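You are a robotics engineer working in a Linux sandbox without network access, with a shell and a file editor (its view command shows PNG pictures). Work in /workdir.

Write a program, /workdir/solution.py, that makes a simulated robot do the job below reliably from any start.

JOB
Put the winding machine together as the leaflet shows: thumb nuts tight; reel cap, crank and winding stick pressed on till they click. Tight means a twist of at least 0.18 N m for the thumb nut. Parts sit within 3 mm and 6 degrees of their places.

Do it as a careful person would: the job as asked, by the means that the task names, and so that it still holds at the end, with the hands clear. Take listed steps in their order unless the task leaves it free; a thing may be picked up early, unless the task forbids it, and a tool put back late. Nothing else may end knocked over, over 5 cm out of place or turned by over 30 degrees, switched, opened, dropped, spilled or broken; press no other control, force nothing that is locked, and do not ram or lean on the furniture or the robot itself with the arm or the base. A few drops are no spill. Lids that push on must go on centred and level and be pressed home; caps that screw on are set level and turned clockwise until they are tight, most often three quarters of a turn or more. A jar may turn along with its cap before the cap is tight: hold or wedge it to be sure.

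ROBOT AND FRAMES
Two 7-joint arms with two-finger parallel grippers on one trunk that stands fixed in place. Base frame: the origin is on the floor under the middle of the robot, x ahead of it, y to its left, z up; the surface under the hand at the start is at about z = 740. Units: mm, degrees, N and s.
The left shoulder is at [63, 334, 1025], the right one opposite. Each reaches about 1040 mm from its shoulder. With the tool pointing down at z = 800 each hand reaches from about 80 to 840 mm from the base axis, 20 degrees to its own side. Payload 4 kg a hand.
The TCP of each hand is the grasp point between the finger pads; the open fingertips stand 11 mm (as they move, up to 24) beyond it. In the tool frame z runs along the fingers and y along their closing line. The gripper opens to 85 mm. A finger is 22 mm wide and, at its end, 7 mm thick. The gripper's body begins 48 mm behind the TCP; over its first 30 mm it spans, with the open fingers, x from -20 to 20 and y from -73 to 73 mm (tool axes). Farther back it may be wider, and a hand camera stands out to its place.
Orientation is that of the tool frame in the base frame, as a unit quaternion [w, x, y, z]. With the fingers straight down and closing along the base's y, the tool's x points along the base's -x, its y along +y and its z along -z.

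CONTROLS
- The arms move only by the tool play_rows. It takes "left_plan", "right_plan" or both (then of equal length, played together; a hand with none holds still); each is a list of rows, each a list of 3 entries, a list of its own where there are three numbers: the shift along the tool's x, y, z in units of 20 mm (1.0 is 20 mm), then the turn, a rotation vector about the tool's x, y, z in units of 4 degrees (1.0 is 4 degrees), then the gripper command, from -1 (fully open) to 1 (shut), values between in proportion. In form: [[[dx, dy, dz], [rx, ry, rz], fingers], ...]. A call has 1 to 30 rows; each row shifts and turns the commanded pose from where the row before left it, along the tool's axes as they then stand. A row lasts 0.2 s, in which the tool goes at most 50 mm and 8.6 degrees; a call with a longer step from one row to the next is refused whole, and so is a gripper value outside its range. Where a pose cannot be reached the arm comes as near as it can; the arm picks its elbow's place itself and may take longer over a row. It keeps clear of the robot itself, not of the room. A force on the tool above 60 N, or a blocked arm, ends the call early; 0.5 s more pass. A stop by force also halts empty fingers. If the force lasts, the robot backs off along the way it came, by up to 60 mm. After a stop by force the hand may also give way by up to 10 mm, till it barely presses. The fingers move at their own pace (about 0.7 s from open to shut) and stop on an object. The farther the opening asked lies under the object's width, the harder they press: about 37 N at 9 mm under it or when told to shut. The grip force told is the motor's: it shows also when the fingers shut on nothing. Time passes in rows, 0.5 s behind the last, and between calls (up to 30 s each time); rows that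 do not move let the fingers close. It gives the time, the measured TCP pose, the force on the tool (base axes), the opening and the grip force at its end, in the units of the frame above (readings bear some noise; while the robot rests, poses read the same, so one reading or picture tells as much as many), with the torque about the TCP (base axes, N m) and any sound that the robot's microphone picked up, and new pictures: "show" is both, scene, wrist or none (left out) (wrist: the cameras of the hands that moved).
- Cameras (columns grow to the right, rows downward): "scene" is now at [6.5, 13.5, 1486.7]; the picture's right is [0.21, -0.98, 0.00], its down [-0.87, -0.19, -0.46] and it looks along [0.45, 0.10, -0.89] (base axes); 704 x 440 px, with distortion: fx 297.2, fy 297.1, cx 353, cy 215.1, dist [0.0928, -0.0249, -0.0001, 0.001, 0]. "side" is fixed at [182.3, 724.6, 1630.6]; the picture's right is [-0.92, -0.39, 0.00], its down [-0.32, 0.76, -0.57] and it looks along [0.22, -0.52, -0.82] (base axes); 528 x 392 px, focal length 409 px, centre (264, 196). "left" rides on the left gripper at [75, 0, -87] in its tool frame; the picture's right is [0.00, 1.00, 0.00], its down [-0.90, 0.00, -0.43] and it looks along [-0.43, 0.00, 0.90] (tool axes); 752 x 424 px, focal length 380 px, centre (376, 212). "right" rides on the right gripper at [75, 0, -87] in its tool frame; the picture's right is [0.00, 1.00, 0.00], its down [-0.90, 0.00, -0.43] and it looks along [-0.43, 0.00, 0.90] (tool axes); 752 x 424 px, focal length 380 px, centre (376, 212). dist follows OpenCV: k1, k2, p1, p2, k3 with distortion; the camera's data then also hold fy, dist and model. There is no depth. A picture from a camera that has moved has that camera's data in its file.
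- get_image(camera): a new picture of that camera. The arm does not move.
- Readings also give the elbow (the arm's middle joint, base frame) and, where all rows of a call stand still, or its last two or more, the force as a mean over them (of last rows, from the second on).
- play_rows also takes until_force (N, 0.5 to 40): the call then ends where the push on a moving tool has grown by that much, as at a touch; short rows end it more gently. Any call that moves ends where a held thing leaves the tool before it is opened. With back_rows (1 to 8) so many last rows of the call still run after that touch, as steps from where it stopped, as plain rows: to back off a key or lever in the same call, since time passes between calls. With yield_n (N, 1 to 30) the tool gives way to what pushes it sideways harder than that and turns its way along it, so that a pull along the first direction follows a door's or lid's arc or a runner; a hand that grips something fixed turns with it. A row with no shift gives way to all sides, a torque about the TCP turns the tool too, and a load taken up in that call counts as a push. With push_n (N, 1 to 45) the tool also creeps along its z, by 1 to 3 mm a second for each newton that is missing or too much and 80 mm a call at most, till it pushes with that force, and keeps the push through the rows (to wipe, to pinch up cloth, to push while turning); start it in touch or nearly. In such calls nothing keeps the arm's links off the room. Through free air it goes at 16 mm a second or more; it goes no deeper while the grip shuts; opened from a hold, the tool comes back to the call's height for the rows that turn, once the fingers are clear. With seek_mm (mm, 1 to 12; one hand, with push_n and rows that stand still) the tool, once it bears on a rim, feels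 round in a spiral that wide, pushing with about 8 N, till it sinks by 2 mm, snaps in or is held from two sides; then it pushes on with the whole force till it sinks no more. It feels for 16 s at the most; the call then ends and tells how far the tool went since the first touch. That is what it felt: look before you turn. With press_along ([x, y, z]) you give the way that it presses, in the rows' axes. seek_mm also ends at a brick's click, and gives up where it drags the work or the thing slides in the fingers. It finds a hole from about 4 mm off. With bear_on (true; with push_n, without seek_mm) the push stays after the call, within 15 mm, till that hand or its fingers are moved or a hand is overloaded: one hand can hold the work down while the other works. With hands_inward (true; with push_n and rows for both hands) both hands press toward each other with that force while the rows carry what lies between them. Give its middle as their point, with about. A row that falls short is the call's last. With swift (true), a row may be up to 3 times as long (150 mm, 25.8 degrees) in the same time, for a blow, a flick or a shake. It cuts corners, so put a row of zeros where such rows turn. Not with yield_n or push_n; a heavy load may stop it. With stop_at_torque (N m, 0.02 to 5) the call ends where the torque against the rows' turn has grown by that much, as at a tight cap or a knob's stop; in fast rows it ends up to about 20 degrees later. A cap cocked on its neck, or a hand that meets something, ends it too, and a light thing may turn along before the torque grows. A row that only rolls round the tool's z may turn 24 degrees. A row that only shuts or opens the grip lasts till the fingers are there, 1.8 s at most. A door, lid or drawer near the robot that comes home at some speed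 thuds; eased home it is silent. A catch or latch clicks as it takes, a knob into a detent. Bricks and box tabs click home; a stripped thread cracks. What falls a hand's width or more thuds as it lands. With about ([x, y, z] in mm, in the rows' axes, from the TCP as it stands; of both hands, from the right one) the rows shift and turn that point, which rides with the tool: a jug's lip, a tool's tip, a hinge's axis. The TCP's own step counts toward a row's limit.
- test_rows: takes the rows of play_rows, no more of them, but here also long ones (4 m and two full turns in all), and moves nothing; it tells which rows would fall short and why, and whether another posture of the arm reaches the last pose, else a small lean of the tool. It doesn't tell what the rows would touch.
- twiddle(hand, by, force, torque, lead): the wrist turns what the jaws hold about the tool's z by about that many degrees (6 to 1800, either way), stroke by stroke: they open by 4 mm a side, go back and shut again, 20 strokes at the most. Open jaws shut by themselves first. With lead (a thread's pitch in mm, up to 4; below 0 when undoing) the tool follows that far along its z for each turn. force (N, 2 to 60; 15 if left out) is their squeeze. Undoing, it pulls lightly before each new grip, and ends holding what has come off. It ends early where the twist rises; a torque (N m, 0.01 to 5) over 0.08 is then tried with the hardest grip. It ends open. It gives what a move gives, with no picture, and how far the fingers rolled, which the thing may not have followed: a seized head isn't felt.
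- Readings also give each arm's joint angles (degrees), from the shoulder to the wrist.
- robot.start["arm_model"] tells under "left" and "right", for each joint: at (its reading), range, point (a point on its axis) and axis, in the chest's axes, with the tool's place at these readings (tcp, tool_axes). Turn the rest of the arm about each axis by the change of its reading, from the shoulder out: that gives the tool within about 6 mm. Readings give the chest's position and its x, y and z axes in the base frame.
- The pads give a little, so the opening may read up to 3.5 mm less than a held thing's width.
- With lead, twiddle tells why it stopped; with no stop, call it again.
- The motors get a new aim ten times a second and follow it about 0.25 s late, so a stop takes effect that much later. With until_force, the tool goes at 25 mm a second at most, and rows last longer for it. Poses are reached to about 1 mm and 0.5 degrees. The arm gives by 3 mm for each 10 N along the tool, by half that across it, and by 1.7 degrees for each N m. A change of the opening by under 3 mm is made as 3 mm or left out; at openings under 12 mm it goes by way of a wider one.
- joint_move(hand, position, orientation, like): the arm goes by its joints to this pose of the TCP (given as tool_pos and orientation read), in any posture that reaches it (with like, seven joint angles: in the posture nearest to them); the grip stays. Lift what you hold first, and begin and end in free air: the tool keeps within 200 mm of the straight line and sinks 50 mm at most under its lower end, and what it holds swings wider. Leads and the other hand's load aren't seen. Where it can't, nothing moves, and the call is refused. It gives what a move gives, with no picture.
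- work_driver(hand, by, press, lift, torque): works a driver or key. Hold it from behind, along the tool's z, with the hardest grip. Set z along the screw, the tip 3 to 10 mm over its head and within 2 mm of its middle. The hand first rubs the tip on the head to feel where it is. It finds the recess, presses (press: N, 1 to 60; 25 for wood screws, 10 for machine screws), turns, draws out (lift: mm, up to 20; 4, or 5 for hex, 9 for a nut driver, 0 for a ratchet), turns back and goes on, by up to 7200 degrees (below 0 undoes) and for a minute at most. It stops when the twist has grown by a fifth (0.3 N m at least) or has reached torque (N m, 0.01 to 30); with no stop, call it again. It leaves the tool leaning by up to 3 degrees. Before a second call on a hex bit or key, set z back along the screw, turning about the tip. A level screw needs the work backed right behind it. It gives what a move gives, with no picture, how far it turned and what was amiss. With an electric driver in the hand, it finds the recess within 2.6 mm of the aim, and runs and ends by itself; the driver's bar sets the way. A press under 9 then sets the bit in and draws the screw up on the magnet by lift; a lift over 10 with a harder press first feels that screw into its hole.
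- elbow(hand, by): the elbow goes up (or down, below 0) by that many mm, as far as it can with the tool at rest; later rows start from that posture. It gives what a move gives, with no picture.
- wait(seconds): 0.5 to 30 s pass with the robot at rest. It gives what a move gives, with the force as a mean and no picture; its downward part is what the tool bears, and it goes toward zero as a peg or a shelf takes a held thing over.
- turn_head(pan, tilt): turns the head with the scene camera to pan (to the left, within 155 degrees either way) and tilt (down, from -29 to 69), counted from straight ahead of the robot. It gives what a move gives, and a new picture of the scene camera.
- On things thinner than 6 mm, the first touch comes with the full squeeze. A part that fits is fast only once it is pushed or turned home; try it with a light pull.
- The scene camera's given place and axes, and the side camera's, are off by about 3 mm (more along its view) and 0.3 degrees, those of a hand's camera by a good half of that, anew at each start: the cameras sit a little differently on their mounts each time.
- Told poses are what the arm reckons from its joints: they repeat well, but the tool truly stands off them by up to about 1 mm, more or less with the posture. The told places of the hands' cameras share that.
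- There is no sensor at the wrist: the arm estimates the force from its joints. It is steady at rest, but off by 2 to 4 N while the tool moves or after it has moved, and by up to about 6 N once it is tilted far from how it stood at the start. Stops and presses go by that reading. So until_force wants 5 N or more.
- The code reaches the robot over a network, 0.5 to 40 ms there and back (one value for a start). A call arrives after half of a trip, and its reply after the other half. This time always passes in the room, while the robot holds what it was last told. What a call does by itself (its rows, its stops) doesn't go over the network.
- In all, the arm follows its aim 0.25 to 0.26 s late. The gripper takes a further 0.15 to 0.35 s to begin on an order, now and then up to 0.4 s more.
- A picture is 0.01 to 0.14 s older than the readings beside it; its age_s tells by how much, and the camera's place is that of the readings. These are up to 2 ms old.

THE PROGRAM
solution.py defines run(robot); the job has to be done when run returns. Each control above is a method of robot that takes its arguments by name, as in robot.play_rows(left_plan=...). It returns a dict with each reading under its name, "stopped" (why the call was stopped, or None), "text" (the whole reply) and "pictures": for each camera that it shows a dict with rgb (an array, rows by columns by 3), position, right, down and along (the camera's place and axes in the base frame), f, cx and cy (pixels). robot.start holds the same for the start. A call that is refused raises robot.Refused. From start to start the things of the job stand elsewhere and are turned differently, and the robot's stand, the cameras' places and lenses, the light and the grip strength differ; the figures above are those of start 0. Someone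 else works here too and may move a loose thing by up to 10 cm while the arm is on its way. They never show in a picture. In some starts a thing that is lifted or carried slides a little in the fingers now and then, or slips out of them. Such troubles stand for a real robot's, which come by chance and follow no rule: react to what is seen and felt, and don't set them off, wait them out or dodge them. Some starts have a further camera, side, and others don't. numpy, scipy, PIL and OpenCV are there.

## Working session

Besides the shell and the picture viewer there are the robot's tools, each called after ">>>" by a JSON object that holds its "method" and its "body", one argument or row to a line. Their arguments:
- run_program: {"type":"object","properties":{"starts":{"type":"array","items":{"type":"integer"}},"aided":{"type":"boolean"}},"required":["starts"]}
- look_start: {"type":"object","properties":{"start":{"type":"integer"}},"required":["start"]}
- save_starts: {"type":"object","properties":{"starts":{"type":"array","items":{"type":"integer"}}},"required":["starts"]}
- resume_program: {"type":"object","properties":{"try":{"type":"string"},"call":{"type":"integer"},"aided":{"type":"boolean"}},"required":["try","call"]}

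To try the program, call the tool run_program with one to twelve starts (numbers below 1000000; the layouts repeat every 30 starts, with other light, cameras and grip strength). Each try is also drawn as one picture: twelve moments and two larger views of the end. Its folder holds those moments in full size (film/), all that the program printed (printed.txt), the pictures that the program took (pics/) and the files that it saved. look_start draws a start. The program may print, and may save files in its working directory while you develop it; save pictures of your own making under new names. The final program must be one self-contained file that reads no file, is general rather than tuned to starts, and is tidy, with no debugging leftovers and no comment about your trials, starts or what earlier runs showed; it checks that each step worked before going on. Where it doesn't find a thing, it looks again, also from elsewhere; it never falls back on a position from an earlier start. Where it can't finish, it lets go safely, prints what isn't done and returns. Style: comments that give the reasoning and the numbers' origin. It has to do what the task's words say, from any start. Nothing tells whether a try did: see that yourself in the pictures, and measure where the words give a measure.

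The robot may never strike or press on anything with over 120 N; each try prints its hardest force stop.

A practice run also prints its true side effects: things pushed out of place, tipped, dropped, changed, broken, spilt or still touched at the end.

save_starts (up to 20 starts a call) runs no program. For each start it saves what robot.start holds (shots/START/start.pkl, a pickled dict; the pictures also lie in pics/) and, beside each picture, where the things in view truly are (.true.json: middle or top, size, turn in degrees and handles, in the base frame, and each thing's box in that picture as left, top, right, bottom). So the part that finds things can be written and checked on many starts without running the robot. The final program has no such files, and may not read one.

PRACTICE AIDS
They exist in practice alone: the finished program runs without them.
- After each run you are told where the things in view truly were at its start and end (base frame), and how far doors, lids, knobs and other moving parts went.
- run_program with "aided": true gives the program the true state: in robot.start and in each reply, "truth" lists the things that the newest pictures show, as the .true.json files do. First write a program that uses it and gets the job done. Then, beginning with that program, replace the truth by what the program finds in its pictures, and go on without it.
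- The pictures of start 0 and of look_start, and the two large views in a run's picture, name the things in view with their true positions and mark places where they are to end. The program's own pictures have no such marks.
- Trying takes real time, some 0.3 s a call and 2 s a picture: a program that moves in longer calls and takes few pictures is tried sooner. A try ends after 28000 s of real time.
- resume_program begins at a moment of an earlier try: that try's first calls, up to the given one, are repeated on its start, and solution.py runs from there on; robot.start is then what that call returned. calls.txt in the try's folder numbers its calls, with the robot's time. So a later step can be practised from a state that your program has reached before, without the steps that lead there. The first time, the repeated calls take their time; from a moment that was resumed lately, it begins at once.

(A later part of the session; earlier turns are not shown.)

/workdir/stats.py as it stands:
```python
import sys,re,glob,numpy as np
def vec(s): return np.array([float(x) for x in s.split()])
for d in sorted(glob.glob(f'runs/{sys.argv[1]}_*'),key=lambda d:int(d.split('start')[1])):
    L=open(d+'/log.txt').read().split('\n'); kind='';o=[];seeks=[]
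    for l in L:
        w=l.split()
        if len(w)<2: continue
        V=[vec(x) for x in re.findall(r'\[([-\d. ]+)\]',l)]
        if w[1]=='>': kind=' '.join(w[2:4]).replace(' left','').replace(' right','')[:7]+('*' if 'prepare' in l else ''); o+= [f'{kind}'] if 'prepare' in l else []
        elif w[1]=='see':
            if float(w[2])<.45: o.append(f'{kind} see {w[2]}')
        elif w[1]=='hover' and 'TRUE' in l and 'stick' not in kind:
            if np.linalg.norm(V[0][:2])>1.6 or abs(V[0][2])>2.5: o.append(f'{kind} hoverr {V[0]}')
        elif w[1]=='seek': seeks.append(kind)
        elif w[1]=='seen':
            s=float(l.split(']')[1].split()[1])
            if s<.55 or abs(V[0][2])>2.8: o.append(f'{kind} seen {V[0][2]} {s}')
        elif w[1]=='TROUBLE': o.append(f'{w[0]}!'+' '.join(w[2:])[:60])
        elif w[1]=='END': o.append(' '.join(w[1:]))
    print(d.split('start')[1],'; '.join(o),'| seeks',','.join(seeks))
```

>>> {"method": "run_program", "body": {
  "starts": [129,130,134,135,137,138,139,140,141,142,162,163],
  "aided": true
}}

```text
start 129: the program ran to its end; ended at 1468 s after 547 calls; force stops 0; side effects: none; picture: runs/013_start129/film.png
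truly, at the start (base frame, mm): drive wheel middle [540.0, -338.0, 768.0], turned -85.0 degrees; idler wheel middle [532.0, -259.0, 752.0], turned -85.0 degrees; spindle wheel middle [526.0, -189.0, 768.0], turned -85.0 degrees; spacer sleeve middle [618.0, 521.0, 750.0], turned -49.0 degrees; spacer sleeve middle [632.0, 280.0, 755.0], turned -90.0 degrees; bridge bar middle [622.0, -256.0, 761.0], turned -85.0 degrees; tension disc middle [567.0, 340.0, 749.0], turned -90.0 degrees; tension disc middle [567.0, 280.0, 749.0], turned -90.0 degrees; tension spring middle [507.0, 280.0, 753.0], turned -90.0 degrees; strip reel middle [612.0, 430.0, 758.0], turned -90.0 degrees; guide roller middle [417.0, 513.0, 752.0], turned 179.0 degrees; thumb nut middle [420.0, 422.0, 752.0], turned 102.0 degrees; thumb nut middle [442.0, 355.0, 752.0], turned -54.0 degrees; thumb nut middle [447.0, 280.0, 752.0], turned -90.0 degrees; reel cap middle [519.0, 528.0, 748.0], turned -176.0 degrees; hand crank middle [452.0, -364.0, 754.0], turned -101.0 degrees
truly, at the end (base frame, mm): drive wheel middle [607.0, -16.0, 777.0], turned -84.0 degrees; idler wheel middle [606.0, 32.0, 760.0], turned -84.0 degrees; spindle wheel middle [607.0, 64.0, 776.0], turned -83.0 degrees; spacer sleeve middle [606.0, -61.0, 760.0], turned -49.0 degrees; spacer sleeve middle [607.0, 111.0, 760.0], turned -89.0 degrees; bridge bar middle [607.0, 25.0, 774.0], turned -90.0 degrees; tension disc middle [539.0, 95.0, 762.0], turned -91.0 degrees; tension disc middle [539.0, 95.0, 754.0], turned -91.0 degrees; tension spring middle [539.0, 95.0, 774.0], turned -66.0 degrees; strip reel middle [552.0, 165.0, 763.0], turned -90.0 degrees; guide roller middle [534.0, 30.0, 762.0], turned 179.0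 degrees; thumb nut middle [607.0, 110.0, 785.0], turned 2.0 degrees; thumb nut middle [607.0, -62.0, 785.0], turned -65.0 degrees; thumb nut middle [539.0, 95.0, 788.0], turned -100.0 degrees; reel cap middle [552.0, 165.0, 786.0], turned -175.0 degrees; hand crank middle [607.0, -33.0, 808.0], turned -89.0 degrees
Trying again: the idler wheel lies a little otherwise than it was seen.
Trying again: the thumb nut is not where it was seen.
END 17 1468.2 wall 3158

start 130: the program ran to its end; ended at 1462 s after 542 calls; force stops 0; side effects: none; picture: runs/013_start130/film.png
truly, at the start (base frame, mm): drive wheel middle [542.0, -365.0, 768.0], turned -90.0 degrees; idler wheel middle [526.0, -448.0, 747.0], turned 100.0 degrees; spindle wheel middle [542.0, -215.0, 768.0], turned -90.0 degrees; spacer sleeve middle [632.0, 290.0, 755.0], turned -90.0 degrees; spacer sleeve middle [632.0, 230.0, 755.0], turned -90.0 degrees; bridge bar middle [632.0, -290.0, 761.0], turned -90.0 degrees; tension disc middle [667.0, 484.0, 744.0], turned 11.0 degrees; tension disc middle [567.0, 230.0, 749.0], turned -90.0 degrees; tension spring middle [507.0, 230.0, 753.0], turned -90.0 degrees; strip reel middle [521.0, 468.0, 753.0], turned 50.0 degrees; guide roller middle [448.0, 399.0, 757.0], turned 11.0 degrees; thumb nut middle [447.0, 350.0, 752.0], turned -90.0 degrees; thumb nut middle [447.0, 290.0, 752.0], turned -90.0 degrees; thumb nut middle [447.0, 230.0, 752.0], turned -90.0 degrees; reel cap middle [532.0, 380.0, 753.0], turned -90.0 degrees; hand crank middle [418.0, -330.0, 754.0], turned -81.0 degrees
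truly, at the end (base frame, mm): drive wheel middle [607.0, -66.0, 777.0], turned -91.0 degrees; idler wheel middle [607.0, -19.0, 760.0], turned 101.0 degrees; spindle wheel middle [607.0, 14.0, 776.0], turned -90.0 degrees; spacer sleeve middle [607.0, -112.0, 760.0], turned -91.0 degrees; spacer sleeve middle [607.0, 60.0, 760.0], turned -90.0 degrees; bridge bar middle [607.0, -27.0, 774.0], turned -90.0 degrees; tension disc middle [539.0, 45.0, 762.0], turned 10.0 degrees; tension disc middle [539.0, 45.0, 754.0], turned -90.0 degrees; strip reel middle [553.0, 115.0, 763.0], turned 51.0 degrees; guide roller middle [536.0, -20.0, 762.0], turned 11.0 degrees; thumb nut middle [607.0, -112.0, 785.0], turned -102.0 degrees; thumb nut middle [539.0, 45.0, 788.0], turned -99.0 degrees; thumb nut middle [607.0, 60.0, 785.0], turned -102.0 degrees; reel cap middle [552.0, 115.0, 786.0], turned -90.0 degrees; hand crank middle [607.0, -84.0, 808.0], turned -91.0 degrees; winding stick middle [607.0, 14.0, 823.0], turned -90.0 degrees
Trying again: the crank lies a little otherwise than it was seen.
END 17 1461.7 wall 3049

start 134: the program ran to its end; ended at 1440 s after 535 calls; force stops 0; side effects: none; picture: runs/013_start134/film.png
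truly, at the start (base frame, mm): drive wheel middle [525.0, -486.0, 768.0], turned -97.0 degrees; idler wheel middle [534.0, -407.0, 752.0], turned -97.0 degrees; spindle wheel middle [542.0, -337.0, 768.0], turned -97.0 degrees; spacer sleeve middle [672.0, 367.0, 750.0], turned 57.0 degrees; spacer sleeve middle [632.0, 130.0, 755.0], turned -90.0 degrees; bridge bar middle [623.0, -422.0, 761.0], turned -97.0 degrees; tension disc middle [567.0, 190.0, 749.0], turned -90.0 degrees; tension disc middle [567.0, 130.0, 749.0], turned -90.0 degrees; tension spring middle [507.0, 130.0, 753.0], turned -90.0 degrees; strip reel middle [519.0, 369.0, 753.0], turned 165.0 degrees; guide roller middle [507.0, 190.0, 757.0], turned -90.0 degrees; thumb nut middle [419.0, 180.0, 752.0], turned -48.0 degrees; thumb nut middle [617.0, 373.0, 747.0], turned -77.0 degrees; thumb nut middle [447.0, 130.0, 752.0], turned -90.0 degrees; reel cap middle [418.0, 301.0, 753.0], turned -118.0 degrees; hand crank middle [411.0, -483.0, 754.0], turned -113.0 degrees
truly, at the end (base frame, mm): drive wheel middle [607.0, -166.0, 777.0], turned -95.0 degrees; idler wheel middle [607.0, -118.0, 760.0], turned -98.0 degrees; spindle wheel middle [607.0, -87.0, 776.0], turned -97.0 degrees; spacer sleeve middle [607.0, -212.0, 760.0], turned 57.0 degrees; spacer sleeve middle [607.0, -40.0, 760.0], turned -90.0 degrees; bridge bar middle [606.0, -127.0, 774.0], turned -90.0 degrees; tension disc middle [539.0, -56.0, 762.0], turned -90.0 degrees; tension disc middle [539.0, -55.0, 754.0], turned -89.0 degrees; strip reel middle [552.0, 14.0, 763.0], turned 166.0 degrees; guide roller middle [535.0, -120.0, 762.0], turned -90.0 degrees; thumb nut middle [607.0, -40.0, 785.0], turned -152.0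 degrees; thumb nut middle [539.0, -55.0, 788.0], turned -88.0 degrees; thumb nut middle [607.0, -212.0, 785.0], turned -104.0 degrees; reel cap middle [552.0, 15.0, 786.0], turned 152.0 degrees; hand crank middle [608.0, -185.0, 808.0], turned -87.0 degrees; winding stick middle [607.0, -87.0, 823.0], turned -97.0 degrees
END 17 1440.3 wall 3042

start 135: the program ran to its end; ended at 1439 s after 538 calls; force stops 0; side effects: none; picture: runs/013_start135/film.png
truly, at the start (base frame, mm): drive wheel middle [538.0, -448.0, 768.0], turned -93.0 degrees; idler wheel middle [542.0, -369.0, 752.0], turned -93.0 degrees; spindle wheel middle [545.0, -299.0, 768.0], turned -93.0 degrees; spacer sleeve middle [674.0, 389.0, 750.0], turned 122.0 degrees; spacer sleeve middle [637.0, 170.0, 755.0], turned -92.0 degrees; bridge bar middle [632.0, -378.0, 761.0], turned -93.0 degrees; tension disc middle [574.0, 233.0, 749.0], turned -92.0 degrees; tension disc middle [572.0, 173.0, 749.0], turned -92.0 degrees; tension spring middle [512.0, 175.0, 753.0], turned -92.0 degrees; strip reel middle [623.0, 321.0, 758.0], turned -92.0 degrees; guide roller middle [447.0, 369.0, 757.0], turned 154.0 degrees; thumb nut middle [596.0, 431.0, 747.0], turned 112.0 degrees; thumb nut middle [455.0, 238.0, 752.0], turned -92.0 degrees; thumb nut middle [452.0, 178.0, 752.0], turned -92.0 degrees; reel cap middle [519.0, 413.0, 748.0], turned -28.0 degrees; hand crank middle [440.0, -447.0, 754.0], turned 35.0 degrees
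truly, at the end (base frame, mm): drive wheel middle [607.0, -116.0, 777.0], turned -92.0 degrees; idler wheel middle [606.0, -68.0, 760.0], turned -93.0 degrees; spindle wheel middle [607.0, -36.0, 776.0], turned -93.0 degrees; spacer sleeve middle [606.0, -162.0, 760.0], turned 123.0 degrees; spacer sleeve middle [607.0, 10.0, 760.0], turned -95.0 degrees; bridge bar middle [607.0, -76.0, 774.0], turned -90.0 degrees; tension disc middle [538.0, -5.0, 762.0], turned -93.0 degrees; tension disc middle [540.0, -5.0, 754.0], turned -88.0 degrees; strip reel middle [552.0, 65.0, 763.0], turned -93.0 degrees; guide roller middle [534.0, -71.0, 762.0], turned 154.0 degrees; thumb nut middle [539.0, -5.0, 788.0], turned 111.0 degrees; thumb nut middle [607.0, -162.0, 785.0], turned -110.0 degrees; thumb nut middle [607.0, 10.0, 785.0], turned -107.0 degrees; reel cap middle [552.0, 65.0, 786.0], turned -28.0 degrees; hand crank middle [607.0, -135.0, 808.0], turned -91.0 degrees; winding stick middle [607.0, -37.0, 823.0], turned -93.0 degrees
Trying again: the drive wheel is not where it was seen.
Trying again: the bridge bar slipped out of the fingers.
END 17 1439.1 wall 3000

start 137: the program ran to its end; ended at 1515 s after 578 calls; force stops 0; side effects: none; picture: runs/013_start137/film.png
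truly, at the start (base frame, mm): drive wheel middle [458.0, -349.0, 763.0], turned 89.0 degrees; idler wheel middle [484.0, -174.0, 752.0], turned -89.0 degrees; spindle wheel middle [482.0, -104.0, 768.0], turned -89.0 degrees; spacer sleeve middle [587.0, 379.0, 755.0], turned -89.0 degrees; spacer sleeve middle [587.0, 319.0, 755.0], turned -89.0 degrees; bridge bar middle [574.0, -177.0, 761.0], turned -89.0 degrees; tension disc middle [522.0, 378.0, 749.0], turned -89.0 degrees; tension disc middle [522.0, 318.0, 749.0], turned -89.0 degrees; tension spring middle [462.0, 317.0, 753.0], turned -89.0 degrees; strip reel middle [415.0, 582.0, 753.0], turned -129.0 degrees; guide roller middle [462.0, 377.0, 757.0], turned -89.0 degrees; thumb nut middle [393.0, 509.0, 752.0], turned -51.0 degrees; thumb nut middle [395.0, 394.0, 752.0], turned -170.0 degrees; thumb nut middle [402.0, 317.0, 752.0], turned -89.0 degrees; reel cap middle [406.0, 447.0, 753.0], turned -5.0 degrees; hand crank middle [376.0, -248.0, 755.0], turned 62.0 degrees
truly, at the end (base frame, mm): drive wheel middle [557.0, 34.0, 777.0], turned 90.0 degrees; idler wheel middle [557.0, 82.0, 760.0], turned -83.0 degrees; spindle wheel middle [557.0, 113.0, 776.0], turned -90.0 degrees; spacer sleeve middle [557.0, -12.0, 760.0], turned -77.0 degrees; spacer sleeve middle [557.0, 160.0, 760.0], turned -89.0 degrees; bridge bar middle [557.0, 75.0, 774.0], turned -90.0 degrees; tension disc middle [489.0, 146.0, 754.0], turned -90.0 degrees; tension disc middle [489.0, 146.0, 762.0], turned -89.0 degrees; tension spring middle [488.0, 145.0, 774.0], turned -140.0 degrees; strip reel middle [502.0, 215.0, 763.0], turned -128.0 degrees; guide roller middle [485.0, 81.0, 762.0], turned -89.0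 degrees; thumb nut middle [557.0, -12.0, 785.0], turned -61.0 degrees; thumb nut middle [557.0, 160.0, 785.0], turned -179.0 degrees; thumb nut middle [489.0, 145.0, 788.0], turned -102.0 degrees; reel cap middle [502.0, 215.0, 786.0], turned -6.0 degrees; hand crank middle [557.0, 16.0, 808.0], turned -89.0 degrees
Trying again: the right arm was stopped on its way (stopped in row 15 (right hand): the held thing left the tool; the commanded pose is now the measured one).
Trying again: the idler wheel slipped out of the fingers.
Trying again: the left arm was stopped on its way (stopped in row 5 (left hand): the held thing left the tool; the commanded pose is now the measured one).
Trying again: the thumb nut slipped out of the fingers.
Trying again: the crank lies a little otherwise than it was seen.
Trying again: the crank lies a little otherwise than it was seen.
Trying again: the crank lies a little otherwise than it was seen.
Trying again: the crank lies a little otherwise than it was seen.
Trying again: the crank lies a little otherwise than it was seen.
END 17 1515.3 wall 3183

start 138: the program ran to its end; ended at 1517 s after 585 calls; force stops 0; side effects: none; picture: runs/013_start138/film.png
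truly, at the start (base frame, mm): drive wheel middle [642.0, -415.0, 768.0], turned -90.0 degrees; idler wheel middle [522.0, -415.0, 752.0], turned -160.0 degrees; spindle wheel middle [642.0, -265.0, 768.0], turned -90.0 degrees; spacer sleeve middle [732.0, 240.0, 755.0], turned -90.0 degrees; spacer sleeve middle [732.0, 180.0, 755.0], turned -90.0 degrees; bridge bar middle [732.0, -340.0, 761.0], turned -90.0 degrees; tension disc middle [667.0, 240.0, 749.0], turned -90.0 degrees; tension disc middle [667.0, 180.0, 749.0], turned -90.0 degrees; tension spring middle [607.0, 180.0, 753.0], turned -90.0 degrees; strip reel middle [736.0, 427.0, 753.0], turned 124.0 degrees; guide roller middle [521.0, 414.0, 752.0], turned -141.0 degrees; thumb nut middle [519.0, 324.0, 752.0], turned 89.0 degrees; thumb nut middle [543.0, 267.0, 752.0], turned -167.0 degrees; thumb nut middle [547.0, 180.0, 752.0], turned -90.0 degrees; reel cap middle [653.0, 430.0, 748.0], turned 153.0 degrees; hand crank middle [604.0, -498.0, 749.0], turned 162.0 degrees
truly, at the end (base frame, mm): drive wheel middle [707.0, -115.0, 777.0], turned -90.0 degrees; idler wheel middle [707.0, -67.0, 760.0], turned -76.0 degrees; spindle wheel middle [707.0, -36.0, 776.0], turned -115.0 degrees; spacer sleeve middle [707.0, -161.0, 760.0], turned -90.0 degrees; spacer sleeve middle [707.0, 10.0, 760.0], turned -83.0 degrees; bridge bar middle [707.0, -75.0, 774.0], turned -90.0 degrees; tension disc middle [640.0, -4.0, 762.0], turned -91.0 degrees; tension disc middle [640.0, -5.0, 754.0], turned -91.0 degrees; strip reel middle [653.0, 66.0, 763.0], turned 123.0 degrees; guide roller middle [635.0, -70.0, 762.0], turned -139.0 degrees; thumb nut middle [639.0, -5.0, 788.0], turned -14.0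 degrees; thumb nut middle [707.0, -162.0, 785.0], turned -70.0 degrees; thumb nut middle [707.0, 10.0, 785.0], turned -102.0 degrees; reel cap middle [652.0, 65.0, 786.0], turned 152.0 degrees; hand crank middle [707.0, -132.0, 808.0], turned -91.0 degrees; winding stick middle [707.0, -35.0, 823.0], turned -90.0 degrees
Trying again: the spindle wheel is not where it was seen.
Trying again: the crank lies a little otherwise than it was seen.
END 17 1516.6 wall 3203

start 139: the program ran to its end; ended at 1525 s after 586 calls; force stops 1, the hardest at 111 N; side effects: none; picture: runs/013_start139/film.png
truly, at the start (base frame, mm): drive wheel middle [442.0, -365.0, 768.0], turned -90.0 degrees; idler wheel middle [390.0, -442.0, 747.0], turned -115.0 degrees; spindle wheel middle [442.0, -215.0, 768.0], turned -90.0 degrees; spacer sleeve middle [534.0, 280.0, 755.0], turned -91.0 degrees; spacer sleeve middle [532.0, 220.0, 755.0], turned -91.0 degrees; bridge bar middle [532.0, -290.0, 761.0], turned -90.0 degrees; tension disc middle [434.0, 470.0, 744.0], turned 91.0 degrees; tension disc middle [467.0, 221.0, 749.0], turned -91.0 degrees; tension spring middle [407.0, 223.0, 753.0], turned -91.0 degrees; strip reel middle [516.0, 370.0, 758.0], turned -91.0 degrees; guide roller middle [409.0, 283.0, 757.0], turned -91.0 degrees; thumb nut middle [335.0, 323.0, 752.0], turned -66.0 degrees; thumb nut middle [334.0, 410.0, 752.0], turned 1.0 degrees; thumb nut middle [347.0, 225.0, 752.0], turned -91.0 degrees; reel cap middle [520.0, 468.0, 748.0], turned -101.0 degrees; hand crank middle [329.0, -350.0, 754.0], turned 120.0 degrees
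truly, at the end (base frame, mm): drive wheel middle [507.0, -65.0, 777.0], turned -84.0 degrees; idler wheel middle [507.0, -16.0, 760.0], turned -115.0 degrees; spindle wheel middle [506.0, 14.0, 776.0], turned -91.0 degrees; spacer sleeve middle [507.0, -111.0, 760.0], turned -143.0 degrees; spacer sleeve middle [506.0, 61.0, 760.0], turned -97.0 degrees; bridge bar middle [507.0, -24.0, 774.0], turned -90.0 degrees; tension disc middle [438.0, 46.0, 754.0], turned 91.0 degrees; tension disc middle [439.0, 46.0, 762.0], turned -91.0 degrees; tension spring middle [438.0, 46.0, 774.0], turned -62.0 degrees; strip reel middle [452.0, 116.0, 763.0], turned -91.0 degrees; guide roller middle [435.0, -19.0, 762.0], turned -91.0 degrees; thumb nut middle [507.0, -111.0, 785.0], turned -31.0 degrees; thumb nut middle [438.0, 46.0, 788.0], turned -65.0 degrees; thumb nut middle [506.0, 61.0, 785.0], turned -106.0 degrees; reel cap middle [451.0, 116.0, 786.0], turned -101.0 degrees; hand crank middle [509.0, -83.0, 808.0], turned -84.0 degrees
Trying again: the left arm was stopped on its way (stopped in row 2 (left hand): the force on the tool passed its limit at 111 N (the readings are from after the stop); the commanded pose is now the measured one).
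Trying again: the sleeve is not where it was seen.
END 17 1524.9 wall 3166

start 140: the program ran to its end; ended at 1451 s after 520 calls; force stops 0; side effects: none; picture: runs/013_start140/film.png
truly, at the start (base frame, mm): drive wheel middle [588.0, -296.0, 768.0], turned -91.0 degrees; idler wheel middle [590.0, -216.0, 752.0], turned -91.0 degrees; spindle wheel middle [591.0, -146.0, 768.0], turned -91.0 degrees; spacer sleeve middle [619.0, 574.0, 750.0], turned 160.0 degrees; spacer sleeve middle [682.0, 330.0, 755.0], turned -90.0 degrees; bridge bar middle [680.0, -222.0, 761.0], turned -91.0 degrees; tension disc middle [617.0, 390.0, 749.0], turned -90.0 degrees; tension disc middle [617.0, 330.0, 749.0], turned -90.0 degrees; tension spring middle [557.0, 330.0, 753.0], turned -90.0 degrees; strip reel middle [662.0, 480.0, 758.0], turned -90.0 degrees; guide roller middle [712.0, 583.0, 752.0], turned 139.0 degrees; thumb nut middle [472.0, 443.0, 752.0], turned 93.0 degrees; thumb nut middle [497.0, 390.0, 752.0], turned -90.0 degrees; thumb nut middle [497.0, 330.0, 752.0], turned -90.0 degrees; reel cap middle [517.0, 560.0, 748.0], turned -16.0 degrees; hand crank middle [489.0, -201.0, 754.0], turned 165.0 degrees
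truly, at the end (base frame, mm): drive wheel middle [657.0, 34.0, 777.0], turned -91.0 degrees; idler wheel middle [657.0, 83.0, 760.0], turned -91.0 degrees; spindle wheel middle [657.0, 114.0, 776.0], turned -91.0 degrees; spacer sleeve middle [657.0, -12.0, 760.0], turned 160.0 degrees; spacer sleeve middle [657.0, 160.0, 760.0], turned -88.0 degrees; bridge bar middle [656.0, 73.0, 774.0], turned -90.0 degrees; tension disc middle [589.0, 145.0, 762.0], turned -90.0 degrees; tension disc middle [589.0, 145.0, 754.0], turned -92.0 degrees; tension spring middle [589.0, 146.0, 774.0], turned -116.0 degrees; strip reel middle [602.0, 216.0, 763.0], turned -90.0 degrees; guide roller middle [585.0, 81.0, 762.0], turned 140.0 degrees; thumb nut middle [657.0, -12.0, 785.0], turned -4.0 degrees; thumb nut middle [589.0, 145.0, 788.0], turned -99.0 degrees; thumb nut middle [657.0, 160.0, 785.0], turned -103.0 degrees; reel cap middle [602.0, 215.0, 786.0], turned -16.0 degrees; hand crank middle [657.0, 17.0, 808.0], turned -91.0 degrees
END 17 1451.2 wall 2978

start 141: the program ran to its end; ended at 1438 s after 524 calls; force stops 0; side effects: none; picture: runs/013_start141/film.png
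truly, at the start (base frame, mm): drive wheel middle [490.0, -339.0, 768.0], turned -84.0 degrees; idler wheel middle [481.0, -259.0, 752.0], turned -84.0 degrees; spindle wheel middle [474.0, -190.0, 768.0], turned -84.0 degrees; spacer sleeve middle [582.0, 340.0, 755.0], turned -90.0 degrees; spacer sleeve middle [582.0, 280.0, 755.0], turned -90.0 degrees; bridge bar middle [571.0, -255.0, 761.0], turned -84.0 degrees; tension disc middle [517.0, 340.0, 749.0], turned -90.0 degrees; tension disc middle [517.0, 280.0, 749.0], turned -90.0 degrees; tension spring middle [457.0, 280.0, 753.0], turned -90.0 degrees; strip reel middle [474.0, 535.0, 753.0], turned -51.0 degrees; guide roller middle [457.0, 340.0, 757.0], turned -90.0 degrees; thumb nut middle [621.0, 527.0, 747.0], turned 16.0 degrees; thumb nut middle [397.0, 340.0, 752.0], turned -90.0 degrees; thumb nut middle [397.0, 280.0, 752.0], turned -90.0 degrees; reel cap middle [385.0, 409.0, 753.0], turned -122.0 degrees; hand crank middle [368.0, -335.0, 754.0], turned -43.0 degrees
truly, at the end (base frame, mm): drive wheel middle [557.0, -16.0, 777.0], turned -83.0 degrees; idler wheel middle [557.0, 32.0, 760.0], turned -81.0 degrees; spindle wheel middle [557.0, 64.0, 776.0], turned -83.0 degrees; spacer sleeve middle [557.0, -62.0, 760.0], turned -90.0 degrees; spacer sleeve middle [557.0, 110.0, 760.0], turned -101.0 degrees; bridge bar middle [557.0, 24.0, 774.0], turned -90.0 degrees; tension disc middle [489.0, 95.0, 762.0], turned -90.0 degrees; tension disc middle [489.0, 95.0, 754.0], turned -90.0 degrees; strip reel middle [502.0, 166.0, 763.0], turned -50.0 degrees; guide roller middle [485.0, 31.0, 762.0], turned -89.0 degrees; thumb nut middle [489.0, 95.0, 788.0], turned 4.0 degrees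; thumb nut middle [557.0, -62.0, 785.0], turned -98.0 degrees; thumb nut middle [557.0, 110.0, 785.0], turned -100.0 degrees; reel cap middle [502.0, 165.0, 786.0], turned -120.0 degrees; hand crank middle [557.0, -35.0, 807.0], turned -90.0 degrees; winding stick middle [557.0, 64.0, 823.0], turned -83.0 degrees
Trying again: the idler wheel lies a little otherwise than it was seen.
Trying again: the crank lies a little otherwise than it was seen.
END 17 1438.3 wall 3079

start 142: the program ran to its end; ended at 1401 s after 505 calls; force stops 0; side effects: none; picture: runs/013_start142/film.png
truly, at the start (base frame, mm): drive wheel middle [548.0, -380.0, 768.0], turned -87.0 degrees; idler wheel middle [543.0, -300.0, 752.0], turned -87.0 degrees; spindle wheel middle [539.0, -230.0, 768.0], turned -87.0 degrees; spacer sleeve middle [629.0, 283.0, 755.0], turned -88.0 degrees; spacer sleeve middle [631.0, 223.0, 755.0], turned -88.0 degrees; bridge bar middle [633.0, -300.0, 761.0], turned -87.0 degrees; tension disc middle [483.0, 479.0, 744.0], turned -105.0 degrees; tension disc middle [566.0, 221.0, 749.0], turned -88.0 degrees; tension spring middle [506.0, 219.0, 753.0], turned -88.0 degrees; strip reel middle [567.0, 480.0, 753.0], turned 22.0 degrees; guide roller middle [420.0, 412.0, 757.0], turned -109.0 degrees; thumb nut middle [443.0, 338.0, 752.0], turned -88.0 degrees; thumb nut middle [444.0, 278.0, 752.0], turned -88.0 degrees; thumb nut middle [446.0, 218.0, 752.0], turned -88.0 degrees; reel cap middle [676.0, 463.0, 748.0], turned -156.0 degrees; hand crank middle [427.0, -359.0, 754.0], turned -67.0 degrees
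truly, at the end (base frame, mm): drive wheel middle [607.0, -67.0, 777.0], turned -85.0 degrees; idler wheel middle [606.0, -18.0, 760.0], turned -86.0 degrees; spindle wheel middle [607.0, 13.0, 776.0], turned -83.0 degrees; spacer sleeve middle [607.0, 59.0, 760.0], turned -83.0 degrees; spacer sleeve middle [606.0, -112.0, 760.0], turned -86.0 degrees; bridge bar middle [607.0, -27.0, 774.0], turned -90.0 degrees; tension disc middle [538.0, 45.0, 762.0], turned -104.0 degrees; tension disc middle [538.0, 45.0, 754.0], turned -89.0 degrees; tension spring middle [539.0, 45.0, 774.0], turned -64.0 degrees; strip reel middle [552.0, 115.0, 763.0], turned 22.0 degrees; guide roller middle [535.0, -20.0, 762.0], turned -110.0 degrees; thumb nut middle [607.0, -112.0, 785.0], turned -100.0 degrees; thumb nut middle [539.0, 45.0, 788.0], turned -100.0 degrees; thumb nut middle [607.0, 60.0, 785.0], turned -102.0 degrees; reel cap middle [552.0, 115.0, 786.0], turned -155.0 degrees; hand crank middle [607.0, -85.0, 808.0], turned -90.0 degrees
END 17 1401.1 wall 2873

start 162: the program ran to its end; ended at 1728 s after 654 calls; force stops 0; side effects: none; picture: runs/013_start162/film.png
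truly, at the start (base frame, mm): drive wheel middle [434.0, -435.0, 768.0], turned -93.0 degrees; idler wheel middle [326.0, -343.0, 752.0], turned -141.0 degrees; spindle wheel middle [443.0, -285.0, 768.0], turned -93.0 degrees; spacer sleeve middle [327.0, 260.0, 755.0], turned 83.0 degrees; spacer sleeve middle [532.0, 180.0, 755.0], turned -90.0 degrees; bridge bar middle [528.0, -365.0, 761.0], turned -93.0 degrees; tension disc middle [467.0, 240.0, 749.0], turned -90.0 degrees; tension disc middle [467.0, 180.0, 749.0], turned -90.0 degrees; tension spring middle [407.0, 180.0, 753.0], turned -90.0 degrees; strip reel middle [569.0, 431.0, 753.0], turned 149.0 degrees; guide roller middle [482.0, 421.0, 752.0], turned 113.0 degrees; thumb nut middle [328.0, 336.0, 752.0], turned -144.0 degrees; thumb nut middle [369.0, 418.0, 747.0], turned -83.0 degrees; thumb nut middle [347.0, 180.0, 752.0], turned -90.0 degrees; reel cap middle [432.0, 330.0, 753.0], turned -90.0 degrees; hand crank middle [328.0, -422.0, 754.0], turned 43.0 degrees
truly, at the end (base frame, mm): drive wheel middle [507.0, -116.0, 777.0], turned -89.0 degrees; idler wheel middle [507.0, -68.0, 760.0], turned -72.0 degrees; spindle wheel middle [507.0, -37.0, 776.0], turned -96.0 degrees; spacer sleeve middle [507.0, -162.0, 760.0], turned 22.0 degrees; spacer sleeve middle [508.0, 10.0, 760.0], turned -90.0 degrees; bridge bar middle [507.0, -77.0, 774.0], turned -90.0 degrees; tension disc middle [440.0, -5.0, 754.0], turned -90.0 degrees; tension disc middle [440.0, -5.0, 762.0], turned -88.0 degrees; tension spring middle [440.0, -5.0, 774.0], turned -106.0 degrees; strip reel middle [453.0, 66.0, 763.0], turned 148.0 degrees; guide roller middle [436.0, -70.0, 762.0], turned 113.0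 degrees; thumb nut middle [507.0, 10.0, 785.0], turned -88.0 degrees; thumb nut middle [439.0, -5.0, 788.0], turned -86.0 degrees; thumb nut middle [507.0, -162.0, 785.0], turned -103.0 degrees; reel cap middle [452.0, 65.0, 786.0], turned -90.0 degrees; hand crank middle [508.0, -135.0, 807.0], turned -87.0 degrees
Trying again: the disc is not where it was seen.
Trying again: the crank is not where it was seen.
END 17 1728.4 wall 3794

start 163: the program ran to its end; ended at 1391 s after 502 calls; force stops 0; side effects: none; picture: runs/013_start163/film.png
truly, at the start (base frame, mm): drive wheel middle [461.0, -319.0, 768.0], turned -90.0 degrees; idler wheel middle [462.0, -239.0, 752.0], turned -90.0 degrees; spindle wheel middle [462.0, -169.0, 768.0], turned -90.0 degrees; spacer sleeve middle [371.0, 529.0, 750.0], turned 17.0 degrees; spacer sleeve middle [582.0, 280.0, 755.0], turned -90.0 degrees; bridge bar middle [552.0, -244.0, 761.0], turned -90.0 degrees; tension disc middle [368.0, 340.0, 749.0], turned 167.0 degrees; tension disc middle [517.0, 280.0, 749.0], turned -90.0 degrees; tension spring middle [457.0, 280.0, 753.0], turned -90.0 degrees; strip reel middle [562.0, 430.0, 758.0], turned -90.0 degrees; guide roller middle [503.0, 506.0, 752.0], turned 35.0 degrees; thumb nut middle [384.0, 418.0, 752.0], turned -127.0 degrees; thumb nut middle [367.0, 470.0, 752.0], turned 100.0 degrees; thumb nut middle [397.0, 280.0, 752.0], turned -90.0 degrees; reel cap middle [559.0, 501.0, 748.0], turned 66.0 degrees; hand crank middle [372.0, -261.0, 763.0], turned -90.0 degrees
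truly, at the end (base frame, mm): drive wheel middle [557.0, -15.0, 777.0], turned -102.0 degrees; idler wheel middle [557.0, 31.0, 760.0], turned -91.0 degrees; spindle wheel middle [557.0, 63.0, 776.0], turned -90.0 degrees; spacer sleeve middle [557.0, -62.0, 760.0], turned 17.0 degrees; spacer sleeve middle [557.0, 110.0, 760.0], turned -86.0 degrees; bridge bar middle [556.0, 23.0, 774.0], turned -90.0 degrees; tension disc middle [489.0, 96.0, 762.0], turned 77.0 degrees; tension disc middle [489.0, 96.0, 754.0], turned -90.0 degrees; tension spring middle [489.0, 95.0, 774.0], turned -145.0 degrees; strip reel middle [502.0, 165.0, 763.0], turned -90.0 degrees; guide roller middle [485.0, 31.0, 762.0], turned 32.0 degrees; thumb nut middle [489.0, 95.0, 788.0], turned -134.0 degrees; thumb nut middle [557.0, -62.0, 785.0], turned 86.0 degrees; thumb nut middle [557.0, 110.0, 785.0], turned -105.0 degrees; reel cap middle [502.0, 165.0, 786.0], turned 65.0 degrees; hand crank middle [557.0, -32.0, 808.0], turned -90.0 degrees
Trying again: the sleeve is not where it was seen.
Trying again: the thumb nut slipped out of the fingers.
END 17 1391.2 wall 2942
```

```bash
cd /workdir; sort -k4 -n -r /tmp/mem.txt | head -1; python3 stats.py 013 | cut -c1-900; grep -n -B26 -A14 "111 N" runs/013_start139/log.txt | head -60 | cut -c1-230
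```

```text
01:54:18 Mem: 3984 2811 988 13 413 1173
129 62!the idler wheel lies a little otherwise than it was seen; idler w hoverr [0.8 1.6 3.4]; sleeve hoverr [ 0.1 -1.8  1.3]; sleeve seen -3.2 0.75; bridge  hoverr [ 1.5 -1.1 -0.1]; thumb n see 0.28; 169!the thumb nut is not where it was seen; cap hoverr [-0.1 -1.7  1. ]; crank*; crank*; crank* hoverr [ 0.8 -1.4  0.3]; END 17 1468.2 | seeks idler w,bridge ,cap
130 idler w hoverr [-0.   1.8  1.9]; sleeve hoverr [-0.7 -1.8  2.3]; crank*; crank*; 448!the crank lies a little otherwise than it was seen; crank*; crank* hoverr [0.8 1.7 1.1]; crank*; END 17 1461.7 | seeks sleeve
134 sleeve hoverr [-0.2 -2.2  1.9]; sleeve*; thumb n see 0.42; crank*; crank*; crank* hoverr [ 0.4 -1.9 -0.4]; END 17 1440.3 | seeks sleeve,bridge 
135 spindle hoverr [ 0.2 -2.4  0.6]; drive w see 0.06; 84!the drive wheel is not where it was seen; sleeve*; 187!the bridge bar slipped out of the fingers; crank*; END 17 1439.1 | seeks 
137 69!the right arm was stopped on its way (stopped in row 15 (rig; 69!the idler wheel slipped out of the fingers; sleeve hoverr [ 1.1 -1.5  2. ]; sleeve seen -3.2 0.71; 197!the left arm was stopped on its way (stopped in row 5 (left ; 197!the thumb nut slipped out of the fingers; spring seen 1.1 0.52; crank*; crank*; 485!the crank lies a little otherwise than it was seen; crank*; 489!the crank lies a little otherwise than it was seen; crank*; crank* see 0.44; 493!the crank lies a little otherwise than it was seen; crank*; 497!the crank lies a little otherwise than it was seen; crank*; crank* see 0.44; 502!the crank lies a little otherwise than it was seen; crank*; crank* hoverr [ 0.2 -1.9  0.4]; stick seen -3.5 0.7; END 17 1515.3 | seeks spindle
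138 spindle see 0.32; 39!the spindle wheel is not where it was seen; idler w hoverr [-0.9  1.7  2.6]; sleeve*; sleeve hoverr [-0.8  2.   3.3]; thumb n*; thumb n hoverr [0.  2.  1.1]; crank*; crank*; crank* hoverr [-0.4 -1.7  0.4]; 527!the crank lies a little otherwise than it was seen; END 17 1516.6 | seeks spindle,idler w,sleeve,bridge 
139 sleeve hoverr [-1.2 -2.   1.2]; 134!the left arm was stopped on its way (stopped in row 2 (left ; sleeve hoverr [-1.1 -9.2 10.1]; sleeve see 0.12; 158!the sleeve is not where it was seen; sleeve*; sleeve* hoverr [ 0.1 -1.7  1.5]; sleeve hoverr [-1.1 -1.3  1.1]; thumb n hoverr [-0.8 -1.4  0.4]; thumb n*; thumb n* hoverr [-0.6 -2.5  0.3]; thumb n hoverr [-1.1 -2.   1.4]; cap hoverr [-1.1 -1.3  1.3]; crank*; crank* see 0.44; crank hoverr [ 1.2 -1.6 -0.6]; END 17 1524.9 | seeks spindle,idler w,thumb n
140 idler w hoverr [ 1.  -1.4  1.3]; bridge  hoverr [ 1.  -1.7 -0.5]; crank*; crank* see 0.42; crank* hoverr [ 0.1 -2.1 -0.3]; crank*; crank* see 0.35; END 17 1451.2 | seeks bridge 
141 spindle hoverr [ 1.3 -1.   0.1]; idler w see 0.42; 58!the idler wheel lies a little otherwise than it was seen; idler w see 0.43; idler w hoverr [1.7 2.  3.3]; crank*; crank* see 0.42; crank*; crank* see 0.42; 448!the crank lies a little otherwise than it was seen; crank*; crank* hoverr [ 1.3 -1.5  0.4]; crank hoverr [1.2 1.3 0.8]; END 17 1438.3 | seeks spindle,idler w
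142 spindle hoverr [0.6 1.5 0.3]; idler w hoverr [1.  2.1 1.9]; crank*; crank* see 0.43; crank*; END 17 1401.1 | seeks bridge 
162 spindle hoverr [-1.6  0.4  0.6]; idler w*; idler w* hoverr [-1.4  1.2  0.6]; idler w hoverr [-1.5  1.2  2.1]; drive w hoverr [-1.5  0.8  1.4]; sleeve hoverr [-0.5 -1.7  2.4]; sleeve hoverr [-0.9  1.4  1. ]; thumb n hoverr [-1.6  0.7  0.3]; disc see 0.36; 264!the disc is not where it was seen; spring seen -1.1 0.51; crank*; crank* see 0.33; 440!the crank is not where it was seen; crank*; crank* see 0.37; crank*; crank* hoverr [-0.5 -1.9  0.4]; END 17 1728.4 | seeks bridge 
163 sleeve hoverr [-0.3 -1.8  1.9]; sleeve see 0.16; 124!the sleeve is not where it was seen; spring seen 0.0 0.52; 342!the thumb nut slipped out of the fingers; END 17 1391.2 | seeks spindle,idler w,drive w,bridge ,bridge 
20-  70    hover 38.0 TRUE  wheel [ 0.4 -0.4  1.7] 
21-  70  plate [-0.3  0.  -0.2] 0.86
22-  73  down [ 0.4  0.4 14.1] [-0.1 -2.3  2. ] stopped in row 7 (right hand): the force on the tool changed by as much as was asked; the commanded pose now l
23-  74  seek [ 1.2 -0.2 -0.7] [-0.8 -1.3  1.4] the right tool went since the first touch: [-0.6, -0.3, -14.0] | stopped in row 3 (right hand): it sank and bears again, or is held from two sides; the commanded pose is now t
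24-  77  seen [ 0.1  0.6 -1.3] -0.0 0.84 0.76 seat TRUE  wheel [ 0.7 -0.1  0.2] 
25-  77 > drive wheel right direct worth 15.8 tilt 0 hand [ 0.   0.  42.9] 0 t 163.2
26-  81  see 0.6 [0.7, 0.75] [ 0.  -0.1  0. ] [0. 0. 0.] TRUE  wheel [ 0.2 -1.5 -0.6] 
27-  89  grip 12.0 [0.6 0.  0.7] [0.2 0.  0.4]
28-  92    slides [0.79 0.8  0.55 0.42] [-1.1 -0.   0.5]
29-  92    hover 12.0 TRUE  wheel [ 0.3 -0.6  1.4] 
30-  92  plate [-0.2  0.2  0. ] 0.88
31-  96  down [ 1.  -0.3 -0.5] [-0.3 -1.1  3.1] stopped in row 13 (right hand): the force on the tool changed by as much as was asked; the commanded pose now 
32-  99  seen [ 0.5  0.3 -1.7] -0.0 0.79 0.57 seat TRUE  wheel [ 0.4 -0.8 -0.5] 
33-  99 > sleeve left direct worth 15.6 tilt 0 hand [ 0.   0.  27.8] 0 t 196.0
34- 104  see 0.58 [0.67, 0.6] [0.  0.2 0. ] [0. 0. 0.] TRUE sleeve [-0.6 -1.1 -0.1] 
35- 109  grip 17.9 [-1.  -0.8  0.6] [0.2 0.  0.1]
36- 112    slides [0.6  0.5  0.39 0.39] [-1.3  0.   0.3]
37- 112    hover 17.9 TRUE sleeve [-1.2 -2.   1.2] tilt=3
38- 112  plate [-0.2  0.3  0.2] 0.82
39- 116  down [-0.2  0.1 -1.1] [3.5 3.8 1.7] 
40- 119  seen [ 0.2 -0.1 -2.3] 0.0 0.69 0.46 seat TRUE sleeve [-0.8 -1.2 -0.2] 
41- 119 > sleeve left direct worth 15.0 tilt 0 hand [ 0.   0.  27.8] 0 t 227.2
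42- 123  see 0.53 [0.67, 0.55] [-0.5 -0.   0. ] [0. 0. 0.] TRUE sleeve [ 0.4 -1.2 -0.1] 
43- 131  grip 17.9 [ 2.3 -0.3 -0.5] [-0.3  0.  -0.2]
44- 133     astray [  5.6   0.1 -19.3] [ 0.8  0.6 -0.1]
45- 134     astray [5.5 3.8 9.4] [-0.2  0.4  0.3]
46: 134 travel stopped [ 504. -117.  774.] [ 508. -111.  784.] stops so far: 1, the hardest at 111 N | stopped in row 2 (left hand): the force on the tool passed its limit at 111 N (the readings are from after the
47: 134 TROUBLE the left arm was stopped on its way (stopped in row 2 (left hand): the force on the tool passed its limit at 111 N (the readings are from after the stop); the commanded pose is now the measured one)
48- 136    slides [0.44 0.25 0.25 0.26] [-1.1 -0.  -0.2]
49- 136    hover 17.2 TRUE sleeve [-1.1 -9.2 10.1] tilt=90
50: 140  down [ 0.  -0.4 -2.4] [0.  0.  1.6] stops so far: 1, the hardest at 111 N
51- 153 > sleeve left direct worth 14.8 tilt 0 hand [ 0.   0.  27.8] 0 t 276.1
52- 158  see 0.12 [0.31, 0.31] [ 2.4 -2.1  0. ] [0. 0. 0.] TRUE sleeve [-1.3 -3.9 -1. ] tilt=90
53- 158 TROUBLE the sleeve is not where it was seen
54- 168 found sleeve [365.   6. 748.] 90 0.49
55- 168 > sleeve left prepare worth 12.3 tilt 90 hand [19.9  0.  26.4] 55 t 293.0
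56- 172  see 0.57 [0.71, 0.79] [-0.3 -0.   0.3] [-1.5 -0.   0.6] TRUE sleeve [-1.  -1.2  0.4] tilt=90
57- 177  grip 17.9 [1.2 0.9 1.4] [ 0.  0. -0.]
58- 181    slides [0.59 0.62 0.65 0.42] [-0.8  0.   0. ]
59- 181    hover 17.9 TRUE sleeve [ 0.1 -1.7  1.5] tilt=2
60: 185  down [-0.1 -0.2 -1.2] [ 1.8 -1.1  5.2] stops so far: 1, the hardest at 111 N
61- 187 > sleeve left direct worth 14.4 tilt 0 hand [ 0.   0.  27.8] 0 t 324.8
62- 191  see 0.56 [0.63, 0.64] [0.3 0.5 0. ] [0. 0. 0.] TRUE sleeve [-0.9 -0.8 -0.1] 
63- 196  grip 17.9 [ 1.1 -0.7  1.1] [ 0.   0.  -0.2]
64- 199    slides [0.59 0.61 0.48 0.41] [-0.5 -0.1  0.5]
65- 199    hover 17.7 TRUE sleeve [-1.1 -1.3  1.1] tilt=2
66- 199  plate [-0.2  0.3 -0.1] 0.61
67: 203  down [ 0.3 -0.2 -0.3] [2.3 2.9 4.4] stops so far: 1, the hardest at 111 N
68- 206  seen [ 0.5 -0.4 -1.1] 0.0 0.64 0.65 seat TRUE sleeve [-0.6 -1.1  0.1] 
69- 206 > bridge bar right direct worth 14.6 tilt 0 hand [ 0.   0.  23.2] 0 t 352.7
70- 211  see 0.64 [0.9, 0.9] [-0.2  0.5  0.9] [0.  0.  0.1] TRUE ge bar [ 0.2 -2.  -0.9] yaw=-90.0
71- 216  grip 28.1 [-0.4 -0.5  2.5] [-0.5  0.   0.2]
72- 219    slides [0.89 0.78 0.77 0.74] [-1.1 -0.  -0.2]
73- 219    hover 28.1 TRUE ge bar [ 0.3 -1.1 -0.7] yaw=-90.0
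74- 219  plate [-0.3  0.6  0.1] 0.85
75: 223  down [-0.3  0.3  0. ] [ 0.  -0.9  1.5] stops so far: 1, the hardest at 111 N | stopped in row 18 (right hand): the force on the tool changed by as much as was asked; the commanded pose now 
76- 226  seen [-0.8  0.6  0.6] 0.1 0.9 0.78 seat TRUE ge bar [ 0.7 -0.7 -0.1] yaw=-90.0
77- 226 > thumb nut left direct worth 12.8 tilt 0 hand [ 0.   0.  28.4] 0 t 386.3
78- 231  see 0.68 [0.82, 0.73] [-0.3 -0.1  0. ] [0. 0. 0.] TRUE mb nut [-0.3 -0.5 -0.1] 
79- 236  grip 26.0 [-0.2 -0.5  1.3] [-0.1  0.  -0.2]
```

```bash
cd /workdir; for s in 139 162 134; do echo == $s; awk '/> crank .* direct/{p=1} /> stick/{p=0} p' runs/013_start$s/log.txt | cut -c1-150; done; echo; for d in runs/01[23]_*; do awk '/> crank .* direct/{p=1} /> stick/{p=0} p&&/ seen /' $d/log.txt | cut -c1-110; done
```

```text
== 139
 530 > crank right direct worth 10.9 tilt 1 hand [ 0.   0.  25.8] 0 t 1424.1
 535  see 0.58 [0.7, 0.73] [-2.1  1.9 -0.2] [2.8 3.9 2.4] TRUE  crank [ 0.5 -0.6  0.5] tilt=4 yaw=-178.0
 540  grip 20.0 [-0.1 -0.3  0.8] [-0.1  0.  -0.2]
 543    slides [0.46 0.36 0.36 0.36] [-0.4 -0.1 -1.7]
 543    hover 20.0 TRUE  crank [ 1.2 -1.6 -0.6] tilt=3 yaw=-85.0
 543  plate [-0.3  1.1  0.2] 0.89
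 547  down [ 0.3 -0.6  1.3] [-1.2 -0.6  2.2] stops so far: 1, the hardest at 111 N | stopped in row 9 (right hand): the force on the tool changed by a
 548   press 16 [ 0.5  0.2 -0.9] [-4.2 -3.1 16.4] 20.0 stops so far: 1, the hardest at 111 N
 549   ease [-1.4 -1.1  4.5] 20.0 stops so far: 1, the hardest at 111 N
 556   top [0.2 0.1 0. ] [-1.  -0.5  4.2]
 557   press 25 [ 0.2  1.  -0.4] [-5.4 -3.4 25.4] 0.0 stops so far: 1, the hardest at 111 N
 558    HEARD snap
 558   press 35 [-0.1 -0.4 -1. ] [-4.7 -3.1 35.9] 0.0 heard: snap | stops so far: 1, the hardest at 111 N
 559   ease [-1.3  0.3  4.4] 0.0 stops so far: 1, the hardest at 111 N
 562  seen [0.6 0.2 0.4] 5.2 0.74 0.75 seat TRUE  crank [ 2.5 -2.9 -1.2] tilt=2 yaw=-84.0
== 162
 597 > crank left direct worth 10.5 tilt 1 hand [ 0.   0.  25.8] 0 t 1630.2
 601  see 0.59 [0.76, 0.68] [-1.1  0.1  0.9] [2.1 3.  2.2] TRUE  crank [-0.  -0.4 -0.4] tilt=4 yaw=-177.0
 606  grip 20.1 [3.6 0.1 0.4] [ 0.1  0.  -0. ]
 609    slides [0.66 0.65 0.5  0.45] [-0.3 -0.3  0. ]
 609    hover 20.1 TRUE  crank [-0.6  0.1 -0.5] tilt=2 yaw=-88.0
 609  plate [-0.1  0.   0.3] 0.79
 613  down [0.7 0.1 0.5] [2.7 0.7 3.9] 
 614   press 16 [ 0.1  0.1 -0.5] [ 2.8  1.6 14. ] 20.1 
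 615   ease [ 5.8 -1.1  2.2] 20.1 
 616     astray [ 1.1 -1.   3.4] [-0.1  0.6  0. ]
 622   top [-0.2  0.1  0.3] [3.5 0.  1.8]
 623    HEARD snap
 623   press 25 [ 0.   0.  -1.5] [ 0.   2.6 24.2] 0.0 heard: snap
 624   ease [ 3.4 -0.3  3.5] 0.0 
 625     astray [ 1.1 -0.6  2.8] [-0.1 -0.1 -0. ]
 628  seen [ 0.8 -0.3  0.9] 3.5 0.68 0.59 seat TRUE  crank [ 0.8 -3.  -2.3] tilt=3 yaw=-87.0
== 134
 479 > crank right direct worth 12.7 tilt 1 hand [ 0.   0.  25.8] 0 t 1343.0
 484  see 0.63 [0.81, 0.75] [-0.6 -1.3  0.9] [1.6 3.6 1.4] TRUE  crank [ 0.1  0.3 -0.5] tilt=4 yaw=-178.0
 489  grip 20.1 [-1.3  2.2  0.8] [-0.1  0.  -0.1]
 492    slides [0.74 0.7  0.49 0.43] [ 0.1  0.2 -0.8]
 492    hover 20.1 TRUE  crank [-0.5 -0.3 -1.1] tilt=1 yaw=-91.0
 492  plate [ 0.2 -0.2  0.2] 0.86
 496  down [-0.3 -0.1  1.5] [-1.1  1.3  1.7] stopped in row 9 (right hand): the force on the tool changed by as much as was asked; the commanded pose 
 497   press 16 [ 0.5  0.3 -0.6] [-4.6  1.1 16.1] 20.1 
 498   ease [-1.2  1.6  4. ] 20.1 
 504     astray [-0.1 -0.6  2.8] [ 0.6 -0.2  0. ]
 505   top [0.5 0.6 0.4] [-0.7  1.9  2.4]
 506   press 25 [ 0.4  0.6 -0.7] [-5.1  0.1 24.6] 0.0 
 507    HEARD snap
 507   press 35 [-0.8 -0.2 -0.9] [-3.4 -0.1 34.9] 0.0 heard: snap
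 508   ease [0.  2.8 5.1] 0.0 
 509     astray [-1.5 -1.8  3.4] [ 0.2 -0.4 -0. ]
 512  seen [ 0.7 -0.1  1. ] 3.7 0.72 0.7 seat TRUE  crank [ 0.7 -2.7 -1.2] tilt=3 yaw=-87.0

 462  seen [-0.5  0.7 -0.1] 0.1 0.74 0.77 seat TRUE  crank [ 0.5  0.3 -1. ] yaw=-89.0
 468  seen [0.5 0.  1.1] -0.8 0.7 0.79 seat TRUE  crank [-1.5 -3.  -1.3] tilt=3 yaw=-91.0
 458  seen [ 1.2 -0.3  0.9] 0.0 0.66 0.68 seat TRUE  crank [-0.2  0.3 -1. ] yaw=-90.0
 434  seen [ 0.2 -0.3 -0. ] 0.4 0.76 0.64 seat TRUE  crank [-0.  -1.5 -1.3] tilt=1 yaw=-90.0
 466  seen [0.1 0.4 0.5] -0.6 0.65 0.63 seat TRUE  crank [ 0.4 -4.  -2.1] tilt=5 yaw=-91.0
 444  seen [ 1.4  0.3 -1.5] -0.6 0.54 0.79 seat TRUE  crank [ 0.1 -3.4 -0.9] tilt=3 yaw=-90.0
 489  seen [ 0.6 -0.4  0. ] -0.4 0.67 0.63 seat TRUE  crank [-0.4 -3.6 -1. ] tilt=2 yaw=-91.0
 519  seen [-0.1  0.2  0.5] 0.5 0.77 0.75 seat TRUE  crank [ 0.1 -1.3 -1.1] tilt=1 yaw=-89.0
 516  seen [ 0.7 -0.   0.7] 0.0 0.74 0.6 seat TRUE  crank [-0.3 -1.3 -1. ] tilt=2 yaw=-91.0
 512  seen [ 0.7 -0.1  1. ] 3.7 0.72 0.7 seat TRUE  crank [ 0.7 -2.7 -1.2] tilt=3 yaw=-87.0
 511  seen [ 0.5 -0.1  0.8] -0.3 0.69 0.7 seat TRUE  crank [ 0.8 -3.7 -1.3] tilt=3 yaw=-91.0
 553  seen [ 0.4 -0.   0.2] 1.1 0.76 0.67 seat TRUE  crank [ 0.5 -2.  -1. ] tilt=2 yaw=-89.0
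 560  seen [-0.1 -0.3 -0.4] -0.0 0.76 0.69 seat TRUE  crank [-0.6  0.3 -1. ] yaw=-91.0
 562  seen [0.6 0.2 0.4] 5.2 0.74 0.75 seat TRUE  crank [ 2.5 -2.9 -1.2] tilt=2 yaw=-84.0
 496  seen [ 0.1 -0.4  0.7] -0.1 0.75 0.6 seat TRUE  crank [ 0.4 -1.3 -1.2] tilt=1 yaw=-91.0
 501  seen [ 0.5 -0.5  1.1] -0.3 0.72 0.71 seat TRUE  crank [ 0.8 -2.9 -2.1] tilt=3 yaw=-90.0
 480  seen [ 0.8 -0.5  0.2] 0.7 0.68 0.67 seat TRUE  crank [ 1.  -2.2 -1.1] tilt=3 yaw=-90.0
 628  seen [ 0.8 -0.3  0.9] 3.5 0.68 0.59 seat TRUE  crank [ 0.8 -3.  -2.3] tilt=3 yaw=-87.0
 479  seen [ 0.1  0.5 -0.5] 1.0 0.76 0.65 seat TRUE  crank [-0.6 -0.2 -1. ] yaw=-90.0
```

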